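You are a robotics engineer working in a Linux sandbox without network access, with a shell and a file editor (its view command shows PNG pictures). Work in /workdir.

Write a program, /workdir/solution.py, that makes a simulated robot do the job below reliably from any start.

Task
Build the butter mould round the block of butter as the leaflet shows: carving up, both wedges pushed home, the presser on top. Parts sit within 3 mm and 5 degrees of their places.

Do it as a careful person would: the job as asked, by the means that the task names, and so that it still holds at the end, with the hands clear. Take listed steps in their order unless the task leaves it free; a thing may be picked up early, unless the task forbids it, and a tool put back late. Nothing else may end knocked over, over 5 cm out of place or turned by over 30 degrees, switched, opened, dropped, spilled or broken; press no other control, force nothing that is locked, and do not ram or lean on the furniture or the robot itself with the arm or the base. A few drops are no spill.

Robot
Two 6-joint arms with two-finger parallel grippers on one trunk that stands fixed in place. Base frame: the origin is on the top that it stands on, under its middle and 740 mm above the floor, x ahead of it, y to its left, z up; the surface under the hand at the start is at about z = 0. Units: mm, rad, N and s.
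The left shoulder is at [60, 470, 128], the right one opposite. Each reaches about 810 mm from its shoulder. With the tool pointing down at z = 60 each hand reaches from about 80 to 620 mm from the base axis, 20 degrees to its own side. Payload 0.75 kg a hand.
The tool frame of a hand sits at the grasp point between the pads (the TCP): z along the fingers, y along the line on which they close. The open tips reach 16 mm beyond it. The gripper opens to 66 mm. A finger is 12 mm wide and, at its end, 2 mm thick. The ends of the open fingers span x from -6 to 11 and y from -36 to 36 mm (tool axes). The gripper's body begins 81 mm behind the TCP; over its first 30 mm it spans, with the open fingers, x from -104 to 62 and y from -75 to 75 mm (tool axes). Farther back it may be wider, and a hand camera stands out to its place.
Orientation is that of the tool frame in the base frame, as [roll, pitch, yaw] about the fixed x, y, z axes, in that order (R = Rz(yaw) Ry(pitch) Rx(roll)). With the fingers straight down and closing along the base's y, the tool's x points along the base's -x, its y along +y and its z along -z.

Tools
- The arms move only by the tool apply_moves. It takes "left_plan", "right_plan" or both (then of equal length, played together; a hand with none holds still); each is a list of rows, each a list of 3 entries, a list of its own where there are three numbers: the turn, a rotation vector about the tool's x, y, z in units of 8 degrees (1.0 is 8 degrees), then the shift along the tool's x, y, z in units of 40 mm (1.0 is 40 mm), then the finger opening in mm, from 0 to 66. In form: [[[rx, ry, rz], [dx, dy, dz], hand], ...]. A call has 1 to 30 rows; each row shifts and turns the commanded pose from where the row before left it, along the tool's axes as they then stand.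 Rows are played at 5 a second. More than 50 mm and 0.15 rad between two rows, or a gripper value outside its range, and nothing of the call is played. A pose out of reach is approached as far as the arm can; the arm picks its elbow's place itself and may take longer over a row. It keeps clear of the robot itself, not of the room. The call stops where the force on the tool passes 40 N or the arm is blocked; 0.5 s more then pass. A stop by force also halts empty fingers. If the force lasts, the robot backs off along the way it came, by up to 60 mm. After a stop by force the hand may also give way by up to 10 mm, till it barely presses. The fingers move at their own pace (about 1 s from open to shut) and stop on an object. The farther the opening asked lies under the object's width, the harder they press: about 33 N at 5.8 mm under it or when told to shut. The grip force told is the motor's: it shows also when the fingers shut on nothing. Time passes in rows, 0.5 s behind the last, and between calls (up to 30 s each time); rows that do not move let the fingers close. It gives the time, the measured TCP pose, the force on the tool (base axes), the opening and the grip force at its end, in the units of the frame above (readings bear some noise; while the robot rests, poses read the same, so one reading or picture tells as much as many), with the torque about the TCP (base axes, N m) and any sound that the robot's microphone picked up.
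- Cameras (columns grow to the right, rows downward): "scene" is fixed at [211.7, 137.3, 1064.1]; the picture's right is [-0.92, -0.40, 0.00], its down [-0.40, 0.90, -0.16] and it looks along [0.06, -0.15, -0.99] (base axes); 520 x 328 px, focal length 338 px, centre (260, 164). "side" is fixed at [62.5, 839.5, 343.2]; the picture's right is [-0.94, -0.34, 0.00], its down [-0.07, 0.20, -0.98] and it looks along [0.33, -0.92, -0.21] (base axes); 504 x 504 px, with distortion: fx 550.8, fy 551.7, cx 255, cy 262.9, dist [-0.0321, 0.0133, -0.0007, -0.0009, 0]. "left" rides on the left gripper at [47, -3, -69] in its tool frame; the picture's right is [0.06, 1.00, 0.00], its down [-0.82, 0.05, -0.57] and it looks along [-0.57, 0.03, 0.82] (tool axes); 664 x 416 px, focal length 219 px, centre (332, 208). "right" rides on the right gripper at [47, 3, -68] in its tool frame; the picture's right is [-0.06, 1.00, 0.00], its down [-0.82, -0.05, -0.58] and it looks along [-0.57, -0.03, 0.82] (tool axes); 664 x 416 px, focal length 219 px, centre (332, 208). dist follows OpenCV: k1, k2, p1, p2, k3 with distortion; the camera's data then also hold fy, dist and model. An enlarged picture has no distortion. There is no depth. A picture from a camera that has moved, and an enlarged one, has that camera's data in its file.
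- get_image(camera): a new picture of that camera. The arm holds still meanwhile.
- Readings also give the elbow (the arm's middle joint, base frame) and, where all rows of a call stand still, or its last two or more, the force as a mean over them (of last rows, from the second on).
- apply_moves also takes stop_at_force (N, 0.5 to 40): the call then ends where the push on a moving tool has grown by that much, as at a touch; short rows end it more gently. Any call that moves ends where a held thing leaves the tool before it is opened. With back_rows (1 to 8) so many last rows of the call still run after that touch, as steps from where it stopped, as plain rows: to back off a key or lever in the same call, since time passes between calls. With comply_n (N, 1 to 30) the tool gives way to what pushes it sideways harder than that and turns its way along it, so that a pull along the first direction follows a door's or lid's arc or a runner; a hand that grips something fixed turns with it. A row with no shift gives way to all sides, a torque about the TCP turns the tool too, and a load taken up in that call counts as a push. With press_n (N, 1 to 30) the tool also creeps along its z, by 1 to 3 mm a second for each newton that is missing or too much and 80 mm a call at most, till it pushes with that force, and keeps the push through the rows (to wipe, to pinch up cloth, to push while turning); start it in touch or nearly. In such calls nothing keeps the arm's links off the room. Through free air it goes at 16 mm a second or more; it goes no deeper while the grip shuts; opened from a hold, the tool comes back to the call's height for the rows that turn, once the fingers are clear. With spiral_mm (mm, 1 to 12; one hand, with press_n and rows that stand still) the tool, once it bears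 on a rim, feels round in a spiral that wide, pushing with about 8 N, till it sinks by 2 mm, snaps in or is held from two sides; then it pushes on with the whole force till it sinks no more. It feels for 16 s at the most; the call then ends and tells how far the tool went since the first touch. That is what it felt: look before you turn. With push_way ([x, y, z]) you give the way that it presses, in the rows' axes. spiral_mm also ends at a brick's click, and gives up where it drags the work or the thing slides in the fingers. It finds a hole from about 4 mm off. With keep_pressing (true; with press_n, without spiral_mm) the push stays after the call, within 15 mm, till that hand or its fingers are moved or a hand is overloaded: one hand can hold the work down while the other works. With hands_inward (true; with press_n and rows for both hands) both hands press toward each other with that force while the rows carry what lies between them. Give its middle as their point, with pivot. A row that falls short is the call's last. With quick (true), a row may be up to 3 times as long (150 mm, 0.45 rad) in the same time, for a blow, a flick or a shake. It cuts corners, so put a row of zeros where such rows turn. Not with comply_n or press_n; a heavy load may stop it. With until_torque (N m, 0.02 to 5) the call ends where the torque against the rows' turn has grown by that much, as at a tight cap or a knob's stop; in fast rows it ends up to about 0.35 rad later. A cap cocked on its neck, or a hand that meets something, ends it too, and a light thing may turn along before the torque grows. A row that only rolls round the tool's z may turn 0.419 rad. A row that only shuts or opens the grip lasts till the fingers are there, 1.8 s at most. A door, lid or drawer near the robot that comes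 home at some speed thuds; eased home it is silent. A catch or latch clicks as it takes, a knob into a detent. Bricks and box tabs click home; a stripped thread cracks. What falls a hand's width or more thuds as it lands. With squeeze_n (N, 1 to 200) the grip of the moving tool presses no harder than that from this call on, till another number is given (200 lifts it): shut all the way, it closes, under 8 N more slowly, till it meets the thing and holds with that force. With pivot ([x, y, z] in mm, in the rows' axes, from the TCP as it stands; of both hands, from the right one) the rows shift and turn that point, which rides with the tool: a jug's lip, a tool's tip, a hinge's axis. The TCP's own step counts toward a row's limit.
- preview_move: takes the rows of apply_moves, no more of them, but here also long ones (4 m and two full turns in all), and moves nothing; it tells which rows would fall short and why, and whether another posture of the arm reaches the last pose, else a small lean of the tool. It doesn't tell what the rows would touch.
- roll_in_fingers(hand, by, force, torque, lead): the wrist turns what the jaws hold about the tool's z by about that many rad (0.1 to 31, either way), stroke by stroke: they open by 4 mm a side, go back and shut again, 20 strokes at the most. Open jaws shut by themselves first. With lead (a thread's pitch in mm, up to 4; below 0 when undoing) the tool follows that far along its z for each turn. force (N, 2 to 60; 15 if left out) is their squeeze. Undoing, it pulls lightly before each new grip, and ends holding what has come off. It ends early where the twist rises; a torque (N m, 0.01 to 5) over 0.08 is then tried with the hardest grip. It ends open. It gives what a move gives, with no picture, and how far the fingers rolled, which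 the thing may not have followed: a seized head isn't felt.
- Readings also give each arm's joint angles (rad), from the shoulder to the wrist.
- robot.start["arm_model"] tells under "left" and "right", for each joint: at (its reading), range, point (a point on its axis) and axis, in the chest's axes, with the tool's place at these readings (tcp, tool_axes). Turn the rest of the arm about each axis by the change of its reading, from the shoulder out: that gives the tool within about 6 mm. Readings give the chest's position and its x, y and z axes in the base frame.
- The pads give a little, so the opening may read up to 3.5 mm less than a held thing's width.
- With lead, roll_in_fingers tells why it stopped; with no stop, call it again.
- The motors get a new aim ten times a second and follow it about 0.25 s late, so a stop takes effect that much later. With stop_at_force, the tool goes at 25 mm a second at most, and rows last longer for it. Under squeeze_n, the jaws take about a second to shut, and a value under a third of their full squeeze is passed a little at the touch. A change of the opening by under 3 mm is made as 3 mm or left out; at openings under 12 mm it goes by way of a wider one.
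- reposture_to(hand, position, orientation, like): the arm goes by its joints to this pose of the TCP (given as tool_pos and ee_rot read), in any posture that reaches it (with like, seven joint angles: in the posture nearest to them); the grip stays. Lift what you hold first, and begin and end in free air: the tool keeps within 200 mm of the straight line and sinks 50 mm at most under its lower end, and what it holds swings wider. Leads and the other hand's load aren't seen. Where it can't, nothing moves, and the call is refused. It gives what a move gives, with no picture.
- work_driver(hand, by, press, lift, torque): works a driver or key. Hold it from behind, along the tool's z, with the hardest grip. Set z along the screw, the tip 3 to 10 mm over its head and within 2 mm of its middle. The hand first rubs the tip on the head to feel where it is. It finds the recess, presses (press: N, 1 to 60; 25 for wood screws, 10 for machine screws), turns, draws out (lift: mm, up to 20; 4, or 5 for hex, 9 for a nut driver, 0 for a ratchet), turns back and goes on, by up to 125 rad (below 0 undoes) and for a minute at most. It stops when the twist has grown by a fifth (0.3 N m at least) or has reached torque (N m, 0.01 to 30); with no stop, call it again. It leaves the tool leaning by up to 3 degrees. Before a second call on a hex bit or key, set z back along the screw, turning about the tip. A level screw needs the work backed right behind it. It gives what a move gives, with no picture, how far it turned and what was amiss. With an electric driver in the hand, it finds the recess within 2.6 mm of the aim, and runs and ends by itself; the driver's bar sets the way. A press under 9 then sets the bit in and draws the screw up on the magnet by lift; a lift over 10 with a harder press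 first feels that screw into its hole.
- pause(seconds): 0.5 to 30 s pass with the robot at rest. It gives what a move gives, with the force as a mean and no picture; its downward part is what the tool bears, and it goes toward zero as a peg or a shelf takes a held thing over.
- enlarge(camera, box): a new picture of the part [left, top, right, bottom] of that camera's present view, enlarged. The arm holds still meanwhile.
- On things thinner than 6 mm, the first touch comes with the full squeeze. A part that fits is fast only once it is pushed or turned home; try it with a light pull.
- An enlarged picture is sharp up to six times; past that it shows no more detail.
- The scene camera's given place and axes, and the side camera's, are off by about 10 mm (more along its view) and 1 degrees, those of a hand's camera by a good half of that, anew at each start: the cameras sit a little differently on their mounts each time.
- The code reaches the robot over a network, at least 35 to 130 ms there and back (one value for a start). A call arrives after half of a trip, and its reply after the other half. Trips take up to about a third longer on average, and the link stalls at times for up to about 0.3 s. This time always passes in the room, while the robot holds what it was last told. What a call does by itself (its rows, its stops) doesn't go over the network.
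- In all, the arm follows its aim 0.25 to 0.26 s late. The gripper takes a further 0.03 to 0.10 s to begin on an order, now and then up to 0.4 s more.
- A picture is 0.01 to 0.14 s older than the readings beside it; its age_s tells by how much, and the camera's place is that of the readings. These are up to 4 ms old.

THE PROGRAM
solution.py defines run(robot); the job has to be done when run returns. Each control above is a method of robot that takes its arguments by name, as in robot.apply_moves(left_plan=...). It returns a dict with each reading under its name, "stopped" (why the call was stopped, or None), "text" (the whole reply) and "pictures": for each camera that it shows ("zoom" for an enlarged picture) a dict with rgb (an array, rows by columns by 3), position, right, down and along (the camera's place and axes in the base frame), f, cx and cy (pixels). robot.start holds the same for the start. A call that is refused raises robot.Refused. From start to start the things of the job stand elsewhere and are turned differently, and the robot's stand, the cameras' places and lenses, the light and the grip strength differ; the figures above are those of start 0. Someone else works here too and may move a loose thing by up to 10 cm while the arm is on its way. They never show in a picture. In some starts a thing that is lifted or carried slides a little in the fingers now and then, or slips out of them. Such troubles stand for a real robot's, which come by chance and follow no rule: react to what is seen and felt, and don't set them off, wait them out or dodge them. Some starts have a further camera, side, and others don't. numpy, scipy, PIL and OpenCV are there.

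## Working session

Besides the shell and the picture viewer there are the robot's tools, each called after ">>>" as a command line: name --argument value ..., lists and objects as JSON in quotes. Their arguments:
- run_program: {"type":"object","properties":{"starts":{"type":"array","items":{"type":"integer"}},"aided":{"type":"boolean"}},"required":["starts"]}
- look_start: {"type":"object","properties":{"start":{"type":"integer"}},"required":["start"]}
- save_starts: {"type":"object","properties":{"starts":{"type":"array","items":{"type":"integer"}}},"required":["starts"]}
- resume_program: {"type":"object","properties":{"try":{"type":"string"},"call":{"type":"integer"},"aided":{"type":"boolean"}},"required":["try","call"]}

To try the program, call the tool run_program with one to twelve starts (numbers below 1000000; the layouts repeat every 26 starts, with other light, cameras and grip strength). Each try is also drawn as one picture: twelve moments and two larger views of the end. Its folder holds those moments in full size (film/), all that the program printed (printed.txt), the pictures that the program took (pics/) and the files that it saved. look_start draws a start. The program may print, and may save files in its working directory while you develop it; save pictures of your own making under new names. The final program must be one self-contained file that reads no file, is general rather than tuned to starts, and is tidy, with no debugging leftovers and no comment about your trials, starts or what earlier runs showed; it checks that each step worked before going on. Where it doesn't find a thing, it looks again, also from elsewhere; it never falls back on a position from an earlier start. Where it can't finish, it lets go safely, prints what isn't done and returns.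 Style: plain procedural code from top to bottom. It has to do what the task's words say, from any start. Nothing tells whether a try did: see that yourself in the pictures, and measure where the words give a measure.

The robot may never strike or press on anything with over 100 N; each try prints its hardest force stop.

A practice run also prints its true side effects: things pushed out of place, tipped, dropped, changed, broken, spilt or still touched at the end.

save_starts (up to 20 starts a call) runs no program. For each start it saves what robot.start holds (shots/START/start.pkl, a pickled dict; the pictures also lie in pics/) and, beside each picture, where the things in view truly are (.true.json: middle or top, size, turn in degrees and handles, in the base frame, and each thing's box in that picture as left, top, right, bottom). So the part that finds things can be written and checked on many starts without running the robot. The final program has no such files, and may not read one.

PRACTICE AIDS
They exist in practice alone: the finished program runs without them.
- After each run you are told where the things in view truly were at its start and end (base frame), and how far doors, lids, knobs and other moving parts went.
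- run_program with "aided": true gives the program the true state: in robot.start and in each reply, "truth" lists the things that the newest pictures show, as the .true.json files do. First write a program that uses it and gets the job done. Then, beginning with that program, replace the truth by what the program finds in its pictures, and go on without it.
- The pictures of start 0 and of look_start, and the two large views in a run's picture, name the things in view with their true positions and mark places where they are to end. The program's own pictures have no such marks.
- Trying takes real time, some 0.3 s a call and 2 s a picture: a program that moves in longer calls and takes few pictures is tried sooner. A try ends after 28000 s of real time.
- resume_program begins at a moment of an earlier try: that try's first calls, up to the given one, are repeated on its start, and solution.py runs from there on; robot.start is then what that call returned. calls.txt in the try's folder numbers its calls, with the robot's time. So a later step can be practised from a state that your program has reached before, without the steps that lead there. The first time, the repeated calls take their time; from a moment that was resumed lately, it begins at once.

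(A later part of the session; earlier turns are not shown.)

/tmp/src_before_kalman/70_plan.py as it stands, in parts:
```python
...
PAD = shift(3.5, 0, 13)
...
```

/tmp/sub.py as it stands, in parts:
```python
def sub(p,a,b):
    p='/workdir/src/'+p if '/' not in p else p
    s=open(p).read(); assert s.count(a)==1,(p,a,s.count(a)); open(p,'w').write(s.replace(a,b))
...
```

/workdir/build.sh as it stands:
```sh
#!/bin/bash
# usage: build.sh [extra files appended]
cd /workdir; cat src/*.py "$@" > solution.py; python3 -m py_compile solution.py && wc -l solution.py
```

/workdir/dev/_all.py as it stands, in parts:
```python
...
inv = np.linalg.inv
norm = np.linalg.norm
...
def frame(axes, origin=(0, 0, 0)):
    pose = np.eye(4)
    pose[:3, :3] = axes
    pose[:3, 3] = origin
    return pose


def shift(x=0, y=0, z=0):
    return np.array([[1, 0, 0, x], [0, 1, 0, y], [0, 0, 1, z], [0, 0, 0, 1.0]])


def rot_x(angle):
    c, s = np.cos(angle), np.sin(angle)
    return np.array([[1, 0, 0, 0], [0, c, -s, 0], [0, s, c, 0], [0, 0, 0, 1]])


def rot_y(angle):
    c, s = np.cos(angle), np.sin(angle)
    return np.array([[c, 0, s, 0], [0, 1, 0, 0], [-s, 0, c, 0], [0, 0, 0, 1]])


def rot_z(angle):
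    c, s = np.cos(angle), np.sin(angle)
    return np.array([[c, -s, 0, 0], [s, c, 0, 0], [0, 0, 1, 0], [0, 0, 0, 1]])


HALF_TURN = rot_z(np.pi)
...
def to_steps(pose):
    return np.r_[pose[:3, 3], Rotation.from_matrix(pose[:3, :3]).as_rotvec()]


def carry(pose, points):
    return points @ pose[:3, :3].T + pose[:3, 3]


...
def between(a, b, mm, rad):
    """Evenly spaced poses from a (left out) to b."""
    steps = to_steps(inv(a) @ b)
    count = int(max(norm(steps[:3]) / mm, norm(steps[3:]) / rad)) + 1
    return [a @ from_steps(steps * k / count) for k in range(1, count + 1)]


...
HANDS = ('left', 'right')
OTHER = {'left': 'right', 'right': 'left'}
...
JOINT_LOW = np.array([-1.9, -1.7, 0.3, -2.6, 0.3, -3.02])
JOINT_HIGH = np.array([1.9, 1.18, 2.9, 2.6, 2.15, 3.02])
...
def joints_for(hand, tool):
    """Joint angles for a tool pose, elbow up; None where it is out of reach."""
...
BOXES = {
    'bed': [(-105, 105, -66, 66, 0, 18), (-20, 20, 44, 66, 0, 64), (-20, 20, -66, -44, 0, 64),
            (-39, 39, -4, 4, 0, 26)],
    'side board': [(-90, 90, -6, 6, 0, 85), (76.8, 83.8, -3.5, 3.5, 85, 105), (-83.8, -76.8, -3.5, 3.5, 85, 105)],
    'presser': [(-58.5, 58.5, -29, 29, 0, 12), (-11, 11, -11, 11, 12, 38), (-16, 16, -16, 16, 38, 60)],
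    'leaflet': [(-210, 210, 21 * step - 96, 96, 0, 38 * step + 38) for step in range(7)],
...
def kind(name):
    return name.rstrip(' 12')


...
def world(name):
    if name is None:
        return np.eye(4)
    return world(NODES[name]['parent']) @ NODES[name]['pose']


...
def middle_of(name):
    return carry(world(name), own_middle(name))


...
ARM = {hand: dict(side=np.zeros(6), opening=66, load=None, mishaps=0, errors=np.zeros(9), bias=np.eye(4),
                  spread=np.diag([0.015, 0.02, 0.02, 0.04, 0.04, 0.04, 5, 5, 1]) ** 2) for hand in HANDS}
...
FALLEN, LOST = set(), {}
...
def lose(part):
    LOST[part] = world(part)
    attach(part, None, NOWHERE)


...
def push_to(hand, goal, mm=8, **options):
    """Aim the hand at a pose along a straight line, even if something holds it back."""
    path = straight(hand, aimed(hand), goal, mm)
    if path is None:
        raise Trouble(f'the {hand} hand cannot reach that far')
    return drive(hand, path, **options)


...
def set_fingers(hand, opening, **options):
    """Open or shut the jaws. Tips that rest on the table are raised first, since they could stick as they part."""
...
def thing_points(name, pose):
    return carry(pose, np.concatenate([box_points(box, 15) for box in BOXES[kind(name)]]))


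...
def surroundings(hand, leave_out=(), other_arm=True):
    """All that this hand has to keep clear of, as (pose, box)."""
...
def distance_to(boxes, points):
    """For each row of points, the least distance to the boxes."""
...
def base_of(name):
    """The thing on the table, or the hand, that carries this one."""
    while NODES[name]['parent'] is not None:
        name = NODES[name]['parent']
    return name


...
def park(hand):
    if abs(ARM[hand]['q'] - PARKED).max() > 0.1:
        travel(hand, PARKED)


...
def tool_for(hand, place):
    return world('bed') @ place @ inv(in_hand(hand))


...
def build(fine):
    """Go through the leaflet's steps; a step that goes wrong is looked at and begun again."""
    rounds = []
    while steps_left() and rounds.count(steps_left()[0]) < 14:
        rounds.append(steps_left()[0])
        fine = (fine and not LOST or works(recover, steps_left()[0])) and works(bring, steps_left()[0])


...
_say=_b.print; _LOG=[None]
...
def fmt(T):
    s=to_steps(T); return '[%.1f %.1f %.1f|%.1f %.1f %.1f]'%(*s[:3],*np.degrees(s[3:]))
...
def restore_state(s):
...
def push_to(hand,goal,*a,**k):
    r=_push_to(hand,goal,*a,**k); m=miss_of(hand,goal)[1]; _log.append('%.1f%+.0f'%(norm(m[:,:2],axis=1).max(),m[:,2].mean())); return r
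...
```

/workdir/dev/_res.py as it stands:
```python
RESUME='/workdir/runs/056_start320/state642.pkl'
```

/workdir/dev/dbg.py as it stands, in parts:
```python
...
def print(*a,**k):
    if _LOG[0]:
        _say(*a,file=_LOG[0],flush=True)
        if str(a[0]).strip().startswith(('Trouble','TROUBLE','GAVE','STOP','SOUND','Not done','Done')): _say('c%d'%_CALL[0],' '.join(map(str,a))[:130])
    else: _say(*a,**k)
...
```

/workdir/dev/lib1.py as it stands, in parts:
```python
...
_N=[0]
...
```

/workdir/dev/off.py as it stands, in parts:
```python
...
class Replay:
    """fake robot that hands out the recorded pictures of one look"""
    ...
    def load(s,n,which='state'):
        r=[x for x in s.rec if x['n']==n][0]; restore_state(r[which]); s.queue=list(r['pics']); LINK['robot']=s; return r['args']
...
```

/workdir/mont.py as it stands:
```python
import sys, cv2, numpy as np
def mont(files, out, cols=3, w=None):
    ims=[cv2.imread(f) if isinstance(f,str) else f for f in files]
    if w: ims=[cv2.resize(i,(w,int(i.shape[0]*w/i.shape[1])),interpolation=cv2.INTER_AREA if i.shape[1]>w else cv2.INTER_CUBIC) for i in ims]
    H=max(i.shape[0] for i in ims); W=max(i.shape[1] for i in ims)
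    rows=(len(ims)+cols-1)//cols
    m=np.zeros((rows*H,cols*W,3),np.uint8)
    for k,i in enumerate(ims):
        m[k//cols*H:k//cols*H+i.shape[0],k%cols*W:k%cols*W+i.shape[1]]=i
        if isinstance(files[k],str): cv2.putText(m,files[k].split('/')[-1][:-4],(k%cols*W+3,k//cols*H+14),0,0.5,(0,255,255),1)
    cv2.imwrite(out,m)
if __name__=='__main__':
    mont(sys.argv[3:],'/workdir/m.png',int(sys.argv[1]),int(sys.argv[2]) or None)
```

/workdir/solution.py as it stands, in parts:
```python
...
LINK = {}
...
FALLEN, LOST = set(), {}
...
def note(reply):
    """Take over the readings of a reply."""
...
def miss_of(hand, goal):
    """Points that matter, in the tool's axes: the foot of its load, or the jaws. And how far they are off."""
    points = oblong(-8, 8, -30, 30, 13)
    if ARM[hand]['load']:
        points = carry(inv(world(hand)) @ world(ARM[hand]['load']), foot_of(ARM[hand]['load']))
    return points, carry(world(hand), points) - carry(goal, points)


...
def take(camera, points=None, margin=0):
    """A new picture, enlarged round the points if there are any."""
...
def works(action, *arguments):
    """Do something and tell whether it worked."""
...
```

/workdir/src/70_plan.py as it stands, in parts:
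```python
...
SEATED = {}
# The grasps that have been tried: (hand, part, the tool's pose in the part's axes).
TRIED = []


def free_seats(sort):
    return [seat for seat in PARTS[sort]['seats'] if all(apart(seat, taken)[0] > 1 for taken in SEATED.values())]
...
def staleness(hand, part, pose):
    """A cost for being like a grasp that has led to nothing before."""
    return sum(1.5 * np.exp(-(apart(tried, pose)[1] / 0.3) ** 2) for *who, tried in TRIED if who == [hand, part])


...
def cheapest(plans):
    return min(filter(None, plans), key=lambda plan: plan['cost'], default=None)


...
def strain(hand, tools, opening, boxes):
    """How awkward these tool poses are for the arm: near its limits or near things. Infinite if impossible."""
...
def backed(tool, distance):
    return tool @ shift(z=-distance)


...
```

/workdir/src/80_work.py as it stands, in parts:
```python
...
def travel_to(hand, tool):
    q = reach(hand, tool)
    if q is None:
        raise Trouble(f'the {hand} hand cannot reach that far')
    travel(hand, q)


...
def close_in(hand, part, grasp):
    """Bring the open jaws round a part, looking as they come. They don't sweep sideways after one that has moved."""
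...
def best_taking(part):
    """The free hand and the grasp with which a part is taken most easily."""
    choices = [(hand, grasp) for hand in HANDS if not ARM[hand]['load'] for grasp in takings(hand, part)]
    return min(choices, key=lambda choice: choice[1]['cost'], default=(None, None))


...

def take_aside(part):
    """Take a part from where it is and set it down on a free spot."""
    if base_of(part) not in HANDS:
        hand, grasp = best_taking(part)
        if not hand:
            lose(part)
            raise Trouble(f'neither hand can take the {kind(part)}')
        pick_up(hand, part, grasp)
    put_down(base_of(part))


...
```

```bash
cd /workdir
sed -n 1,216p src/40_motion.py
```

```text
# ---------------------------------------------------------------- moving an arm

# q: the joints as read. aim: where the last order would leave them in free air. side: the way each joint
# last moved. errors: what the six readings and the shoulder's place are off by, and spread: the covariance
# of that. bias: how the true tool pose is turned and shifted beyond that, where the hand now is.
ARM = {hand: dict(side=np.zeros(6), opening=66, load=None, mishaps=0, errors=np.zeros(9), bias=np.eye(4),
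                  spread=np.diag([0.015, 0.02, 0.02, 0.04, 0.04, 0.04, 5, 5, 1]) ** 2) for hand in HANDS}
LINK = {}
# The parts that may lie any way up; and those that have to be looked for, with the pose last known.
FALLEN, LOST = set(), {}
# How far a hand may be from where even a well known arm puts it.
HAND_LEEWAY = np.array([2.5, 2.5, 2.5, 0.012, 0.012, 0.012])


class Trouble(Exception):
    """A step did not work."""


def model_pose(hand, q, errors):
    return shift(*errors[6:]) @ tool_at(hand, q + errors[:6])


def true_pose(hand, q):
    tool, bias = model_pose(hand, q, ARM[hand]['errors']), ARM[hand]['bias']
    return frame(bias[:3, :3] @ tool[:3, :3], tool[:3, 3] + bias[:3, 3])


def reach(hand, tool):
    """Joint readings at which the hand truly has this pose, or None."""
    bias, errors = ARM[hand]['bias'], ARM[hand]['errors']
    q = joints_for(hand, frame(bias[:3, :3].T @ tool[:3, :3], tool[:3, 3] - bias[:3, 3] - errors[6:]))
    if q is None or np.any(q - errors[:6] < JOINT_LOW) or np.any(q - errors[:6] > JOINT_HIGH):
        return None
    return q - errors[:6]


def hand_doubt(hand):
    """How each error of the arm moves the hand where it now is, and the covariance of the hand's pose."""
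    arm = ARM[hand]
    back = inv(model_pose(hand, arm['q'], arm['errors']))
    slopes = np.transpose([to_steps(back @ model_pose(hand, arm['q'], arm['errors'] + step)) * 1e4
                           for step in np.eye(9) / 1e4])
    return slopes, slopes @ arm['spread'] @ slopes.T + np.diag(HAND_LEEWAY ** 2)


def learn(hand, lasting):
    """Take over the hand's pose as the cameras saw it: for this place, or also as a lesson on the arm's errors."""
    arm, seen = ARM[hand], world(hand)
    if lasting:
        slopes, doubt = hand_doubt(hand)
        gain = arm['spread'] @ slopes.T @ inv(doubt)
        arm['errors'] = arm['errors'] + gain @ to_steps(inv(model_pose(hand, arm['q'], arm['errors'])) @ seen)
        arm['spread'] = arm['spread'] - gain @ slopes @ arm['spread']
    tool = model_pose(hand, arm['q'], arm['errors'])
    arm['bias'] = frame(seen[:3, :3] @ tool[:3, :3].T, seen[:3, 3] - tool[:3, 3])


def note(reply):
    """Take over the readings of a reply."""
    for hand in HANDS:
        if hand + '_tool_pos' in reply:
            arm = ARM[hand]
            arm['q'], arm['gap'] = np.delete(reply[hand + '_joint angles'], 2), reply[hand + '_finger_gap']
            arm['force'] = np.array(reply[hand + '_wrist_force'])
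            put(hand, None, true_pose(hand, arm['q']), GRIPPER)
            put(hand + ' finger 1', hand, shift(y=arm['gap'] / 2), FINGER)
            put(hand + ' finger 2', hand, shift(y=-arm['gap'] / 2), mirrored(FINGER, 1, -1)[len(FINGER):])


def order_for(hand, q, side):
    """The pose to command so that the joints come to rest at q, allowing for sag and friction."""
    upper, lower = np.sin(q[1] + 0.2), np.sin(q[1] + q[2])
    sag = np.array([0, 18 * upper + 12 * lower, 9.5 * lower, 0, 0, 0])
    play = np.array([3.6, 2.8, 2, 2.8, 2.3, 5]) + 0.4 * abs(sag)
    return tool_at(hand, q + (side * play - sag) / 1000)


def lose(part):
    LOST[part] = world(part)
    attach(part, None, NOWHERE)


def holds(hand):
    return -4.5 < ARM[hand]['gap'] - ARM[hand]['grasp']['width'] < 2.5


def drive(hand, path, pace=1.0, **options):
    """Take the arm through a list of joint angles. Returns why it was stopped, or None."""
    arm = ARM[hand]
    orders = [order_for(hand, arm['aim'], arm['side'])]
    for q in path:
        moves = ((q - arm['aim']) * arm['side'] > 0) | (abs(q - arm['aim']) > 0.002)
        arm['side'] = np.where(moves, np.sign(q - arm['aim']), arm['side'])
        arm['aim'] = np.where(moves, q, arm['aim'])
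        orders += between(orders[-1], order_for(hand, arm['aim'], arm['side']), 48 * pace, 0.145 * pace)
    rows = []
    for before, after in zip(orders, orders[1:] + orders[-1:]):
        steps = to_steps(inv(before) @ after)
        rows.append([(steps[3:] / np.radians(8)).tolist(), (steps[:3] / 40).tolist(), arm['opening']])
    for some in np.array_split(np.arange(len(rows)), len(rows) // 30 + 1):
        reply = LINK['robot'].apply_moves(**{hand + '_plan': [rows[k] for k in some]}, **options)
        note(reply)
        stopped = reply['stopped'] or next((key for key in reply if 'out of reach' in key), None)
        empty = [each for each in HANDS if ARM[each]['load']
                 and (not holds(each) or each == hand and 'left the tool' in str(stopped))]
        if stopped or empty:
            arm.update(aim=arm['q'], side=np.zeros(6))
        for each in empty:
            part, ARM[each]['load'] = ARM[each]['load'], None
            lose(part)
            raise Trouble(f'the {kind(part)} slipped out of the {each} hand')
        if stopped:
            return stopped
    return None


def straight(hand, start, goal, mm=8):
    """Joint angles along the straight way between two tool poses, or None if it leaves the reach."""
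    path = [reach(hand, tool) for tool in between(start, goal, mm, mm / 200)]
    if any(q is None for q in path) or abs(np.diff(path + path[-1:], axis=0)).max() > 0.5:
        return None
    return path


def aimed(hand):
    """The true pose that the hand is heading for."""
    return true_pose(hand, ARM[hand]['aim'])


def push_to(hand, goal, mm=8, **options):
    """Aim the hand at a pose along a straight line, even if something holds it back."""
    path = straight(hand, aimed(hand), goal, mm)
    if path is None:
        raise Trouble(f'the {hand} hand cannot reach that far')
    return drive(hand, path, **options)


def miss_of(hand, goal):
    """Points that matter, in the tool's axes: the foot of its load, or the jaws. And how far they are off."""
    points = oblong(-8, 8, -30, 30, 13)
    if ARM[hand]['load']:
        points = carry(inv(world(hand)) @ world(ARM[hand]['load']), foot_of(ARM[hand]['load']))
    return points, carry(world(hand), points) - carry(goal, points)


def allow_for(hand, points, miss):
    """Put a miss down to errors of the joints, so that the next move makes up for it. Each joint that
    moves brings in a small error of its own, so as few of them are used as will do."""
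    q = ARM[hand]['q']
    moved = [carry(true_pose(hand, q + step), points) - carry(true_pose(hand, q), points) for step in np.eye(6) / 1e3]
    slopes, miss = (np.array(moved) * (1, 1, 0.5)).reshape(6, -1).T * 1e3, (miss * (1, 1, 0.5)).ravel()
    options = []
    for used in itertools.product((0, 1), repeat=6):
        some = slopes * used
        error = np.linalg.solve(some.T @ some + 4e3 * np.eye(6), some.T @ miss)
        options.append((norm(miss - some @ error) ** 2 + norm(0.002 * some) ** 2 + 4e3 * error @ error, error))
    error = min(options, key=lambda option: option[0])[1]
    ARM[hand]['aim'] = ARM[hand]['aim'] + 0.85 * error
    return error.any()


def go_to(hand, goal, mm=12, within=1.5):
    """Bring the hand to a pose through free air, in a straight line, and correct what it falls short."""
    for tries_left in range(5, -1, -1):
        stopped = push_to(hand, goal, mm)
        points, miss = miss_of(hand, goal)
        if stopped or norm(miss.mean(0)) > 9:
            raise Trouble(f'the {hand} hand met something')
        if norm(miss * (1, 1, 0.5), axis=1).max() < within or not tries_left or not allow_for(hand, points, miss):
            return


def set_fingers(hand, opening, **options):
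    """Open or shut the jaws. Tips that rest on the table are raised first, since they could stick as they part."""
    lowest = carry(aimed(hand), jaw_points(ARM[hand]['gap']))[:, 2].min()
    if opening > ARM[hand]['opening'] and lowest < 2.5:
        push_to(hand, shift(z=3.5 - lowest) @ aimed(hand))
    ARM[hand]['opening'] = float(opening)
    drive(hand, [], **options)


# ---------------------------------------------------------------- keeping clear

def box_points(box, spacing):
    """Points over the surface of a box."""
    axes = [np.linspace(low, high, int((high - low) / spacing) + 2) for low, high in np.reshape(box, (3, 2))]
    points = np.stack(np.meshgrid(*axes), -1).reshape(-1, 3)
    return points[np.any((points == points.min(0)) | (points == points.max(0)), 1)]


def finger_points():
    rings = np.concatenate([np.linspace(low, high, count, endpoint=False) for low, high, count
                            in zip(FINGER_OUTLINES, FINGER_OUTLINES[1:], (7, 3, 2))])
    return np.r_[rings, (rings + np.roll(rings, 1, 1)) / 2].reshape(-1, 3)


FINGER_POINTS = finger_points()
BODY_POINTS = np.concatenate([box_points(box, 35) for box in GRIPPER_BOXES])
# The robot's own post, the far end of its working space, and the round feet of its arms.
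FIXED_BOXES = [(np.eye(4), box) for box in ((-50, 50, -50, 50, 0, 40), (-25, 25, -25, 25, 0, 1100),
                                            (770, 900, -1500, 1500, 0, 500))]
FIXED_BOXES += [(shift(*SHOULDER[hand][:2]) @ rot_z(turn), box)
                for hand in HANDS for turn in np.radians(range(0, 180, 30))
                for box in ((-118, 118, -32, 32, 0, 90), (-58, 58, -15, 15, 0, 160))]


def jaw_points(opening):
    finger = FINGER_POINTS + (0, opening / 2, 0)
    return np.r_[finger, finger * (1, -1, 1)]


def hand_points(opening):
    return np.r_[jaw_points(opening)[::2], BODY_POINTS]
```

```bash
cd /workdir && cat > /tmp/c1.py <<'E'
exec(open('/workdir/dev/off.py').read())
np.set_printoptions(precision=3,suppress=True)
R=Replay('063_start733331')
for n in (10,14,15,16):
    R.load(n,'after'); h='left'
    _say(n,'q',ARM[h]['q'],'aim',ARM[h]['aim'])
seat=shift(z=33)@(HALF_TURN if (inv(world('bed'))@world('butter'))[0,0]<0 else np.eye(4))
for z in (45,5,-0.5):
    tool=tool_for(h,seat@shift(z=z)); bias, errors = ARM[h]['bias'], ARM[h]['errors']
    _say(z,joints_for(h, frame(bias[:3, :3].T @ tool[:3, :3], tool[:3, 3] - bias[:3, 3] - errors[6:]))-errors[:6])
_say(JOINT_LOW,JOINT_HIGH)
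import json
st=pickle.load(open(sorted(glob.glob('shots/*/start.pkl'))[0],'rb'))
_say([j['range'] for j in st['arm_model']['left']['joints']] if 'joints' in st['arm_model']['left'] else st['arm_model']['left'])
E
python3 /tmp/c1.py 2>&1 | cut -c1-400; grep -c "cannot reach that far" runs/0[3-6]*/printed.txt | grep -v ":0"
```

```text
10 q [0.785 0.145 1.861 0.431 0.667 2.651] aim [0.784 0.143 1.866 0.431 0.667 2.651]
14 q [0.878 0.178 1.939 0.08  0.475 2.995] aim [0.876 0.177 1.941 0.096 0.475 2.981]
15 q [0.878 0.19  1.943 0.086 0.459 2.986] aim [0.876 0.186 1.948 0.101 0.458 2.975]
16 q [0.887 0.175 1.946 0.045 0.466 3.032] aim [0.884 0.176 1.946 0.064 0.464 3.019]
45 [0.884 0.122 1.86  0.043 0.623 3.043]
5 [0.884 0.182 1.926 0.057 0.496 3.025]
-0.5 [0.884 0.192 1.934 0.06  0.479 3.022]
[-1.9  -1.7   0.3  -2.6   0.3  -3.02] [1.9  1.18 2.9  2.6  2.15 3.02]
{'at': [0.89954, 0.25185, 0.0, 1.27688, 0.00122, 1.63607, 0.89274], 'range': [[-3.05433, 3.05433], [-1.81514, 1.22173], [0.0, 0.0], [0.03491, 3.10669], [-3.05433, 3.05433], [-1.8326, 2.19911], [-3.05433, 3.05433]], 'point': [[60.0, 470.0, -48.0], [60.0, 470.0, 0.0], [60.0, 470.0, 0.0], [142.4, 366.3, 275.7], [266.6, 209.8, 284.1], [328.8, 131.6, 288.3], [327.2, 133.4, 183.6]], 'axis': [[0.0, 0.0, 
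runs/031_start111/printed.txt:1
runs/036_start116/printed.txt:2
runs/037_start194/printed.txt:13
runs/040_start209/printed.txt:1
runs/063_start733331/printed.txt:1
```

```bash
cd /workdir
cat res.sh; cat dev/flat0.py | head -30; sed -n 110,150p src/70_plan.py; grep -n "^def " src/40_motion.py | tail -8; grep -n "^def " src/60_survey.py
```

```text
#!/bin/bash
# usage: res.sh RUN CALL [extras]  -> solution.py that goes on from that run's saved state
cd /workdir; echo "RESUME='/workdir/runs/$1/state$(printf %03d $2).pkl'" > dev/_res.py; shift; shift; ./build.sh dev/dbg.py dev/_res.py dev/res.py "$@"
# practice harness: lays an end board flat on the table
def topple(part, near=(330,-120), way=1):
    hand,grasp=best_taking(part); pick_up(hand,part,grasp)
    boxes,best=surroundings(hand),(1e9,None)
    for x,y,turn in itertools.product(range(140,540,40),range(-500,501,40),np.radians(range(0,360,30))):
        pose=shift(x,y,4)@rot_z(turn)@rot_x(0.45*way)
        flat=shift(x,y,5)@rot_z(turn)@rot_x(np.pi/2*way)
        cost=-min(distance_to(boxes,thing_points(part,flat)[None])[0],90)/10+norm(np.array([x,y])-near)/150
        if cost<best[0]:
            tool=pose@inv(in_hand(hand)); cost+=strain(hand,[tool,backed(tool,40),shift(z=50)@tool],30,boxes)
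            if cost<best[0]: best=(cost,tool)
    travel_to(hand,shift(z=50)@best[1]); lower(hand,best[1]); attach(part,None); let_go(hand,8); push_to(hand,backed(world(hand),20)); lose(part)
def keep(): _pickle.dump(snapshot(),open('state%03d.pkl'%_CALL[0],'wb')); print('Done: kept',_CALL[0])
def backed(tool, distance):
    return tool @ shift(z=-distance)


def in_hand(hand):
    return inv(world(hand)) @ world(ARM[hand]['load'])


def lift_for(part):
    """How far a part has to go straight up to be clear of the things round it."""
    heights = np.arange(25, 150, 5)
    lifted = thing_points(part, world(part)) + np.outer(heights, (0, 0, 1))[:, None]
    room = distance_to(thing_boxes(name for name in things() if name != part), lifted)
    return heights[np.argmax(room > min(17, room.max() - 1))]


def takings(hand, part):
    """The grasps with which this hand can take a part, or the one with which it has it, the cheapest first.

    room is how far each jaw stays from the part on the way in. A roughly held part is lifted till it can swing down.
    """
    if base_of(part) in HANDS:
        return [dict(ARM[hand]['grasp'], pose=inv(in_hand(hand)), cost=0)] if base_of(part) == hand else []
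    boxes, clear, found = surroundings(hand, (), False), lift_for(part), []
    for grasp in grasps(hand, part) + (rough_grasps(hand, part) if part in FALLEN else []):
        for room, share, extra in ((11, 1, 0), (5, 1, 2), (5, 0.5, 5))[:2 + grasp['rough']]:
            tool, opening, lift = world(part) @ grasp['pose'], opening_for(grasp, room), clear
            if grasp['rough']:
                lift = max(lift, share * norm(corners_of([part]) - tool[:3, 3], axis=1).max() + 30)
            sunk = max(1.5 - carry(tool, jaw_points(opening))[:, 2].min(), 0)
            tool = shift(z=sunk) @ tool
            tools = [tool, backed(tool, 25), backed(tool, 55), shift(z=lift) @ tool]
            cost = strain(hand, tools, opening, boxes) if sunk < 3 else np.inf
            if cost < np.inf:
                cost += grasp['cost'] + extra
                found.append(dict(grasp, pose=inv(world(part)) @ tool, cost=cost, room=room, lift=lift))
                break
    return sorted(found, key=lambda grasp: grasp['cost'])


def seatings(hand, part, seat, choices, limit):
230:def arm_boxes(hand, q):
240:def thing_boxes(names):
244:def surroundings(hand, leave_out=(), other_arm=True):
255:def distance_to(boxes, points):
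271:def clearance(hand, path, points, boxes, table=True):
279:def joint_line(start, goal, step=0.03):
284:def find_route(hand, goal):
332:def travel(hand, goal):
23:def panorama(camera, count):
38:def tints_at(view, points):
43:def stuff_map(view):
61:def footprint(view, name):
74:def map_values(odds, cells, stuff):
78:def slide(view, odds, name, pose, extent):
91:def likely_poses(view, odds, name, former):
111:def is_carved(view, name):
118:def see_carving(views):
129:def see_grooves(view, board):
137:def is_there(view, name):
145:def search(view, wanted):
173:def facets(name):
186:def evidence(view, part):
199:def colour_match(part, maps, turns, places):
213:def fallen_poses(part, maps):
246:def turned_over(part, pose):
253:def locate(part, views):
279:def in_sight():
284:def get_bearings(hand, view):
298:def close_views(part):
327:def align_cameras(scene, views):
338:def park(hand):
343:def survey(needed, first=False):
```

```bash
cd /workdir && cat dev/res.py; sed -n 240,254p src/40_motion.py; sed -n 271,278p src/40_motion.py; sed -n 338,377p src/60_survey.py; ls runs/052_start316/*.pkl
```

```text
def _run(robot):
    LINK['robot']=robot
    restore_state(_pickle.load(open(RESUME,'rb'))); note(robot.start); _N[0]=500
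    _CALL[0]=int(RESUME[-7:-4]) if RESUME[-8]=='e' else int(RESUME[-8:-4])
    build(not FORCE)
    for hand in HANDS:
        if ARM[hand]['load']: works(put_down,hand)
        works(park,hand)
    print('Done',steps_left())
FORCE=False
def thing_boxes(names):
    return [(world(name), box) for name in names for box in BOXES[kind(name)]]


def surroundings(hand, leave_out=(), other_arm=True):
    """All that this hand has to keep clear of, as (pose, box)."""
    boxes = list(FIXED_BOXES)
    names = things()
    if other_arm:
        other = OTHER[hand]
        boxes += arm_boxes(other, ARM[other]['q']) + hand_boxes(world(other), ARM[other]['gap'])
        names += things(other)
    return boxes + thing_boxes(name for name in names if name not in leave_out)


def clearance(hand, path, points, boxes, table=True):
    """For each posture, the room left round the arm and round these points of its tool."""
    outline = np.array([carry(true_pose(hand, q), points) for q in path])
    limbs = np.array([np.linspace(*arm_links(hand, q)[:2], 7) for q in path])
    room = np.minimum(distance_to(boxes, outline), distance_to(boxes, limbs) - 45)
    return np.minimum(room, outline[..., 2].min(1)) if table else room


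def park(hand):
    if abs(ARM[hand]['q'] - PARKED).max() > 0.1:
        travel(hand, PARKED)


def survey(needed, first=False):
    """Bring the picture of the table up to date, looking from more places till the needed things are found."""
    for hand in HANDS:
        park(hand)
    scene = panorama('scene', 3)
    loose = [name for name in things() if NODES[name]['parent'] is None and name not in LOST]
    wanted = [name for name in loose if first or not is_there(scene, name)]
    for part in FALLEN.intersection(wanted):
        lose(part)
    wanted = search(scene, [name for name in wanted if name not in LOST])
    for number, posture in enumerate(OVERVIEWS):
        if not first and not LOST and not set(wanted) & set(needed):
            break
        views = {}
        for hand in HANDS:
            if not ARM[hand]['load']:
                set_fingers(hand, 66)
                travel(hand, posture)
                views[hand] = panorama(hand, 2)
        align_cameras(scene, views)
        for view in views.values():
            wanted = search(view, wanted)
        for part in [name for name in wanted if name in needed and kind(name) in PARTS and number > 2]:
            wanted.remove(part)
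            lose(part)
        guessed = [part for part in LOST if locate(part, [scene, *views.values()]) > 0.4]
        for part in list(LOST):
            if part in guessed and locate(part, [scene, *close_views(part)]) > 0.55:
                del LOST[part]
            else:
                move_node(part, NOWHERE)
        first = False
    missing = [kind(name) for name in needed if name not in in_sight() and base_of(name) not in HANDS]
    if missing:
        raise Trouble('cannot find the ' + ', the '.join(missing))
runs/052_start316/locate080.pkl
runs/052_start316/locate106.pkl
runs/052_start316/looks.pkl
runs/052_start316/state106.pkl
```

```bash
cd /workdir && python3 - <<'E'
exec(open('/tmp/sub.py').read())
sub('src/80_work.py','''def take_aside(part):
    """Take a part from where it is and set it down on a free spot."""
    if base_of(part) not in HANDS:
        hand, grasp = best_taking(part)
        if not hand:
            lose(part)
''','''def stand_up(part, shove):
    """A flat end board is too wide for the jaws: push it against a wall with the fingertips and tip it up there."""
    hand, tips = shove['hand'], shove['tips']
    park(OTHER[hand])
    set_fingers(hand, PUSHING)
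    behind = inv(world(part)) @ shove['edge'] @ shift(x=-10) @ tips
    TRIED.append((hand, part, behind))
    travel_to(hand, backed(world(part) @ behind, 55))
    try:
        close_in(hand, part, dict(pose=behind))
        for edge in shove['path']:
            if push_to(hand, edge @ tips, 3):
                break
    finally:
        push_to(hand, backed(world(hand), 55), 5)
        lose(part)


def take_aside(part):
    """Take a part from where it is and set it down on a free spot."""
    if base_of(part) not in HANDS:
        hand, grasp = best_taking(part)
        shove = not hand and kind(part) == 'end board' and cheapest(shoves(part))
        if shove:
            stand_up(part, shove)
            return
        if not hand:
            lose(part)
''')
open('src/70_plan.py','a').write('''

def board_edges(part):
    """For each edge of a board that lies flat: a level pose in its middle, x across the board; and that width."""
    pose, middle = world(part), middle_of(part)
    for way, width in ((pose[:3, 0], 69), (-pose[:3, 0], 69), (pose[:3, 2], 79), (-pose[:3, 2], 79)):
        yield shift(*(middle - way * width / 2 + (0, 0, 1))) @ rot_z(np.arctan2(way[1], way[0])), width


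def walls(point):
    """For each side of the heavier things: the pose at its foot that is nearest to a point, x into the thing."""
    for name, quarter in itertools.product(('bed', 'long rack', 'short rack'), range(4)):
        depth, half = np.roll(BOXES[name][0][1:4:2], quarter)
        side = world(name) @ rot_z(quarter * np.pi / 2) @ shift(x=-depth)
        yield side @ shift(y=np.clip(carry(inv(side), point)[1], 25 - half, half - 25))


def tipping(wall, width):
    """The way of a board's edge as it is tipped up against a wall, which gives a little to keep it pressed."""
    return [wall @ shift(4 + 8 * min(angle, 1) - (width - 2 * angle) * np.cos(angle) - 4 * np.sin(angle), 0,
                         (width - 2 * angle) * np.sin(angle) + 6 * np.cos(angle)) for angle in np.linspace(0, 1.6, 12)]


def shoves(part):
    """The ways to push a flat board to a wall. If it lies on the table it is then tipped up, else it drops there."""
    boxes = surroundings(None, [part], False)
    for (edge, width), wall in itertools.product(board_edges(part), walls(middle_of(part))):
        goal = wall @ shift(x=-width, z=edge[2, 3])
        way, points = to_steps(inv(edge) @ goal), carry(inv(edge), thing_points(part, world(part)))
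        swept = [carry(pose, points) for pose in [*between(edge, goal, 10, 0.1), wall @ shift(x=-width, z=6)]]
        if abs(way[5]) > 0.9 or abs(way[1]) > 0.6 * way[0] + 15 or distance_to(boxes, np.array(swept)).min() < -4:
            continue
        path = [goal] + (tipping(wall, width) if edge[2, 3] < 10 else [])
        for hand, lean, flip in itertools.product(HANDS, (0.35, 0.55), (0, np.pi)):
            tips = rot_y(-lean) @ rot_x(np.pi) @ shift(x=-5, z=-3) @ rot_z(flip) @ inv(PAD)
            tools = [pose @ tips for pose in between(edge @ shift(x=-12), goal, 20, 1) + path]
            cost = strain(hand, [backed(tools[0], 55), *tools, backed(tools[-1], 55)], PUSHING, boxes)
            if cost < np.inf:
                cost += norm(way[:2]) / 60 + way[5] ** 2 + staleness(hand, part, inv(world(part)) @ tools[0])
                yield dict(hand=hand, tips=tips, edge=edge, path=path, cost=cost)
''')
sub('src/70_plan.py','''TRIED = []
''','''TRIED = []
# The opening of the jaws when their tips push a board.
PUSHING = 36
''')
E
./mkall.sh >/dev/null 2>&1; cat > /tmp/c2.py <<'E'
exec(open('/workdir/dev/off.py').read())
for f in ('runs/052_start316/state106.pkl','runs/063_start208811/state473.pkl'):
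    restore_state(pickle.load(open(f,'rb')))
    part=[p for p in FALLEN if kind(p)=='end board'][0]; _say(f,part,middle_of(part),[(n,fmt(world(n))) for n in('bed','short rack')],list(SEATED))
    t=time.time(); s=sorted(shoves(part),key=lambda s:s['cost']); _say(len(s),'%.1fs'%(time.time()-t))
    for x in s[:4]: _say('  ',x['hand'],'%.1f'%x['cost'],fmt(x['edge']),fmt(x['path'][0]),len(x['path']),x['tips'][:3,0].round(2))
E
python3 /tmp/c2.py
```

```text
runs/052_start316/state106.pkl end board 1 [ 117.5 -218.2    5.2] [('bed', '[218.3 -30.3 0.0|0.0 -0.0 -171.8]'), ('short rack', '[307.6 -239.1 0.0|-0.0 0.0 -86.8]')] []
1 0.0s
   right 2.5 [87.4 -235.1 6.3|0.0 0.0 29.4] [193.5 -222.9 6.3|-0.0 0.0 3.2] 13 [-0.9 -0.  -0.3]
runs/063_start208811/state473.pkl end board 2 [    0.      0.  -1960.5] [('bed', '[252.7 53.0 0.0|0.0 0.0 -78.9]'), ('short rack', '[396.2 -136.1 0.0|-0.0 0.0 -79.8]')] ['plate', 'butter', 'side board 1', 'side board 2', 'end board 1']
0 0.1s
```

```bash
cd /workdir && cat > dev/flat1.py <<'E'
def _run(robot):
    LINK['robot']=robot
    restore_state(_pickle.load(open(RESUME,'rb'))); note(robot.start); _N[0]=500
    _CALL[0]=int(RESUME[-7:-4])
    part=[p for p in FALLEN if kind(p)=='end board'][0]
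    for k in range(2):
        works(take_aside,part)
        if LOST: works(recover,'end board')
        print('Done: board at',middle_of(part),'normal',world(part)[:3,1].round(2).tolist(),'up',world(part)[:3,2].round(2).tolist())
        if abs(world(part)[2,1])<0.5: break
_push0=push_to
def push_to(hand,goal,*a,**k):
    r=_push0(hand,goal,*a,**k)
    if ARM[hand]['opening']==PUSHING and not ARM[hand]['load']:
        print('    tip',carry(world(hand),np.array([3.5,0,16])),'miss',miss_of(hand,goal)[1].mean(0),'F',ARM[hand]['force'])
        if SNAP: cv2.imwrite('s%03d.jpg'%_CALL[0],take('scene',world(hand)[None,:3,3],110)['rgb'][...,::-1])
    return r
SNAP=False
E
./res.sh 052_start316 106 dev/flat1.py; tail -5 solution.py; grep -n "^def run" -A22 dev/dbg.py | head -40
```

```text
2400 solution.py
    if ARM[hand]['opening']==PUSHING and not ARM[hand]['load']:
        print('    tip',carry(world(hand),np.array([3.5,0,16])),'miss',miss_of(hand,goal)[1].mean(0),'F',ARM[hand]['force'])
        if SNAP: cv2.imwrite('s%03d.jpg'%_CALL[0],take('scene',world(hand)[None,:3,3],110)['rgb'][...,::-1])
    return r
SNAP=False
135:def run(robot):
136-    t=_time.time(); _LOG[0]=open('log.txt','w')
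137-    try: _run(_Robot(robot))
138-    except Trouble as e: print('GAVE UP',e)
139-    finally:
140-        _pickle.dump(_REC,open('looks.pkl','wb')); _say('real %.0f s, cpu %.0f s'%(_time.time()-t,_time.process_time()),'seated',len(SEATED),'looks',_N[0])
141-_fit_mount=fit_mount
142-def fit_mount(hand,view):
143-    r=_fit_mount(hand,view); print('MOUNT',hand,'%.2f'%r[0],r[1][:3,3]-NODES[hand+' camera']['home'][:3,3]); return r
```

>>> resume_program --try "052_start316" --call 106

```text
start 316: the program ran to its end; ended at 365 s after 127 calls; force stops 0; side effects: none; picture: runs/064_start316/film.png
truly, at the start (base frame, mm): butter mould bed middle [220.0, -32.0, 32.0], turned -172.0 degrees; carved wheat plate middle [224.0, 122.0, 8.0], turned 175.0 degrees; block of cold butter middle [252.0, 345.0, 28.0], turned -174.0 degrees; grooved side board middle [389.0, 290.0, 61.0], turned -101.0 degrees; grooved side board middle [440.0, 280.0, 61.0], turned -101.0 degrees; end board middle [284.0, -243.0, 48.0], turned 3.0 degrees; end board middle [336.0, -240.0, 48.0], turned 3.0 degrees; wedge middle [443.0, -267.0, 57.0], turned -62.0 degrees; tie bar middle [348.0, -400.0, 8.0], turned 172.0 degrees; wedge middle [472.0, -322.0, 57.0], turned -62.0 degrees; tie bar middle [226.0, -372.0, 8.0], turned 57.0 degrees; presser middle [446.0, -91.0, 30.0], turned 40.0 degrees; short drying block middle [310.0, -241.0, 12.0], turned -87.0 degrees; wedge block middle [458.0, -295.0, 18.0], turned -62.0 degrees; long drying block middle [415.0, 285.0, 12.0], turned -101.0 degrees; butter slab middle [283.0, 326.0, 3.0], turned -84.0 degrees
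truly, at the end (base frame, mm): butter mould bed middle [220.0, -32.0, 32.0], turned -172.0 degrees; carved wheat plate middle [224.0, 122.0, 8.0], turned 175.0 degrees; block of cold butter middle [252.0, 345.0, 28.0], turned -174.0 degrees; grooved side board middle [389.0, 290.0, 61.0], turned -101.0 degrees; grooved side board middle [440.0, 280.0, 61.0], turned -101.0 degrees; end board middle [219.0, -172.0, 5.0], turned -51.0 degrees; end board middle [335.0, -240.0, 48.0], turned 3.0 degrees; wedge middle [443.0, -267.0, 57.0], turned -62.0 degrees; tie bar middle [348.0, -400.0, 8.0], turned 172.0 degrees; wedge middle [472.0, -322.0, 57.0], turned -62.0 degrees; tie bar middle [226.0, -372.0, 8.0], turned 57.0 degrees; presser middle [446.0, -91.0, 30.0], turned 40.0 degrees; butter slab middle [283.0, 326.0, 3.0], turned -84.0 degrees; long drying block middle [415.0, 285.0, 12.0], turned -101.0 degrees; short drying block middle [309.0, -241.0, 12.0], turned -87.0 degrees; wedge block middle [458.0, -295.0, 18.0], turned -62.0 degrees
c182 Done: board at [ 217.1 -169.7    5.2] normal [-0.0, 0.0, 1.0] up [-0.64, 0.77, -0.0]
c182 Trouble: neither hand can take the end board
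c233 Done: board at [ 217.  -169.8    5.1] normal [0.0, -0.0, -1.0] up [-0.64, 0.77, -0.0]
real 140 s, cpu 33 s seated 0 looks 503
```

```bash
cd /workdir && cut -c1-170 runs/064_start316/log.txt | head -26; ls runs/064_start316/film; python3 mont.py 3 1300 runs/064_start316/film/0[0-5]* >/dev/null
```

```text
  look500 c111  0.95 v0.95 r[-0.8 2.2 -0.5|-0.0 -0.2 -0.1] go
    tip [  68.4 -248.7   24.7] miss [ 0.2 -1.2 -0.3] F [-0.9 -0.5  0.8]
  look501 c113  0.95 v0.95 go 1.3-0
    tip [  72.7 -244.5   11.3] miss [0.1 0.5 0.7] F [-0.6  0.6  2.6]
  look502 c115  0.95 v0.95 go 0.5+1
    tip [  74.9 -243.4    4. ] miss [ 0.1  0.1 -0.2] F [-0.6  0.6  2.3]
    tip [ 188.9 -224.1    3.6] miss [ 0.1 -0.9 -0.9] F [-1.  -3.4  0.4]
    tip [ 192.7 -224.1    2.4] miss [-0.1 -1.2 -1.9] F [-1.7 -2.9  1.4]
    tip [ 195.2 -223.8   12.6] miss [ 0.8 -0.9 -1.6] F [-1.1  0.1 -2.6]
    tip [ 197.4 -223.2   21.9] miss [-0.1 -0.5 -1.8] F [-0.8 -0.1 -2. ]
    tip [ 202.5 -223.2   31.8] miss [ 0.6 -0.7 -0.7] F [-1.1 -0.3 -3.6]
    tip [ 208.  -222.7   39.1] miss [ 0.4 -0.5 -1.5] F [-0.8  0.8 -2.8]
    tip [ 214.1 -221.5   46.7] miss [-0.4  0.3 -1. ] F [-1.9  1.  -3. ]
    tip [ 221.5 -221.1   52.9] miss [-1.   0.2 -0.8] F [ 0.3  0.5 -2.6]
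    tip [ 230.8 -220.2   58.6] miss [-0.5  0.7  0.1] F [-0.1 -0.5 -2.7]
    tip [ 239.6 -221.2   61. ] miss [-0.1 -0.8 -0.9] F [-1.1 -2.4  0.1]
    tip [ 247.9 -220.4   62.5] miss [-0.8 -0.5 -1.5] F [-2.1 -1.2 -1. ]
    tip [ 257.3 -219.    63.5] miss [-0.8  0.3 -1.2] F [-2.6 -2.4  0.4]
    tip [ 267.1 -218.1   63.6] miss [-0.5  0.7 -0.3] F [-2.  -2.3  0.9]
    tip [ 249.1 -219.4  114.6] miss [ 0.6 -0.1 -0.7] F [ 0.4  0.2 -2.5]
LOSTAT end board 1 [137.1 -253.8 4.8|29.1 -110.6 -110.9] from [281.2 -240.7 8.0|-0.0 0.0 -86.9]
SEARCH scene camera 2 missing [] ('leaflet', '[652.9 -22.9 -0.0|0.0 -0.0 -88.4]') ('slab', '[279.7 325.6 -0.0|-0.0 -0.0 -84.1]')
LOCATE c157 end board 1 0.91 3 [ 217.  -169.8    6. ] yaw 39 tilt 91 z 0..12 5s
LOCATE c182 end board 1 0.90 4 [ 217.1 -169.7    5.2] yaw -140 tilt 90 z 0..10 5s
Done: board at [ 217.1 -169.7    5.2] normal [-0.0, 0.0, 1.0] up [-0.64, 0.77, -0.0]
Trouble: neither hand can take the end board
00_0s.png
01_22s.png
02_47s.png
03_81s.png
04_98s.png
05_128s.png
06_159s.png
07_198s.png
08_233s.png
09_287s.png
10_314s.png
11_365s.png
```

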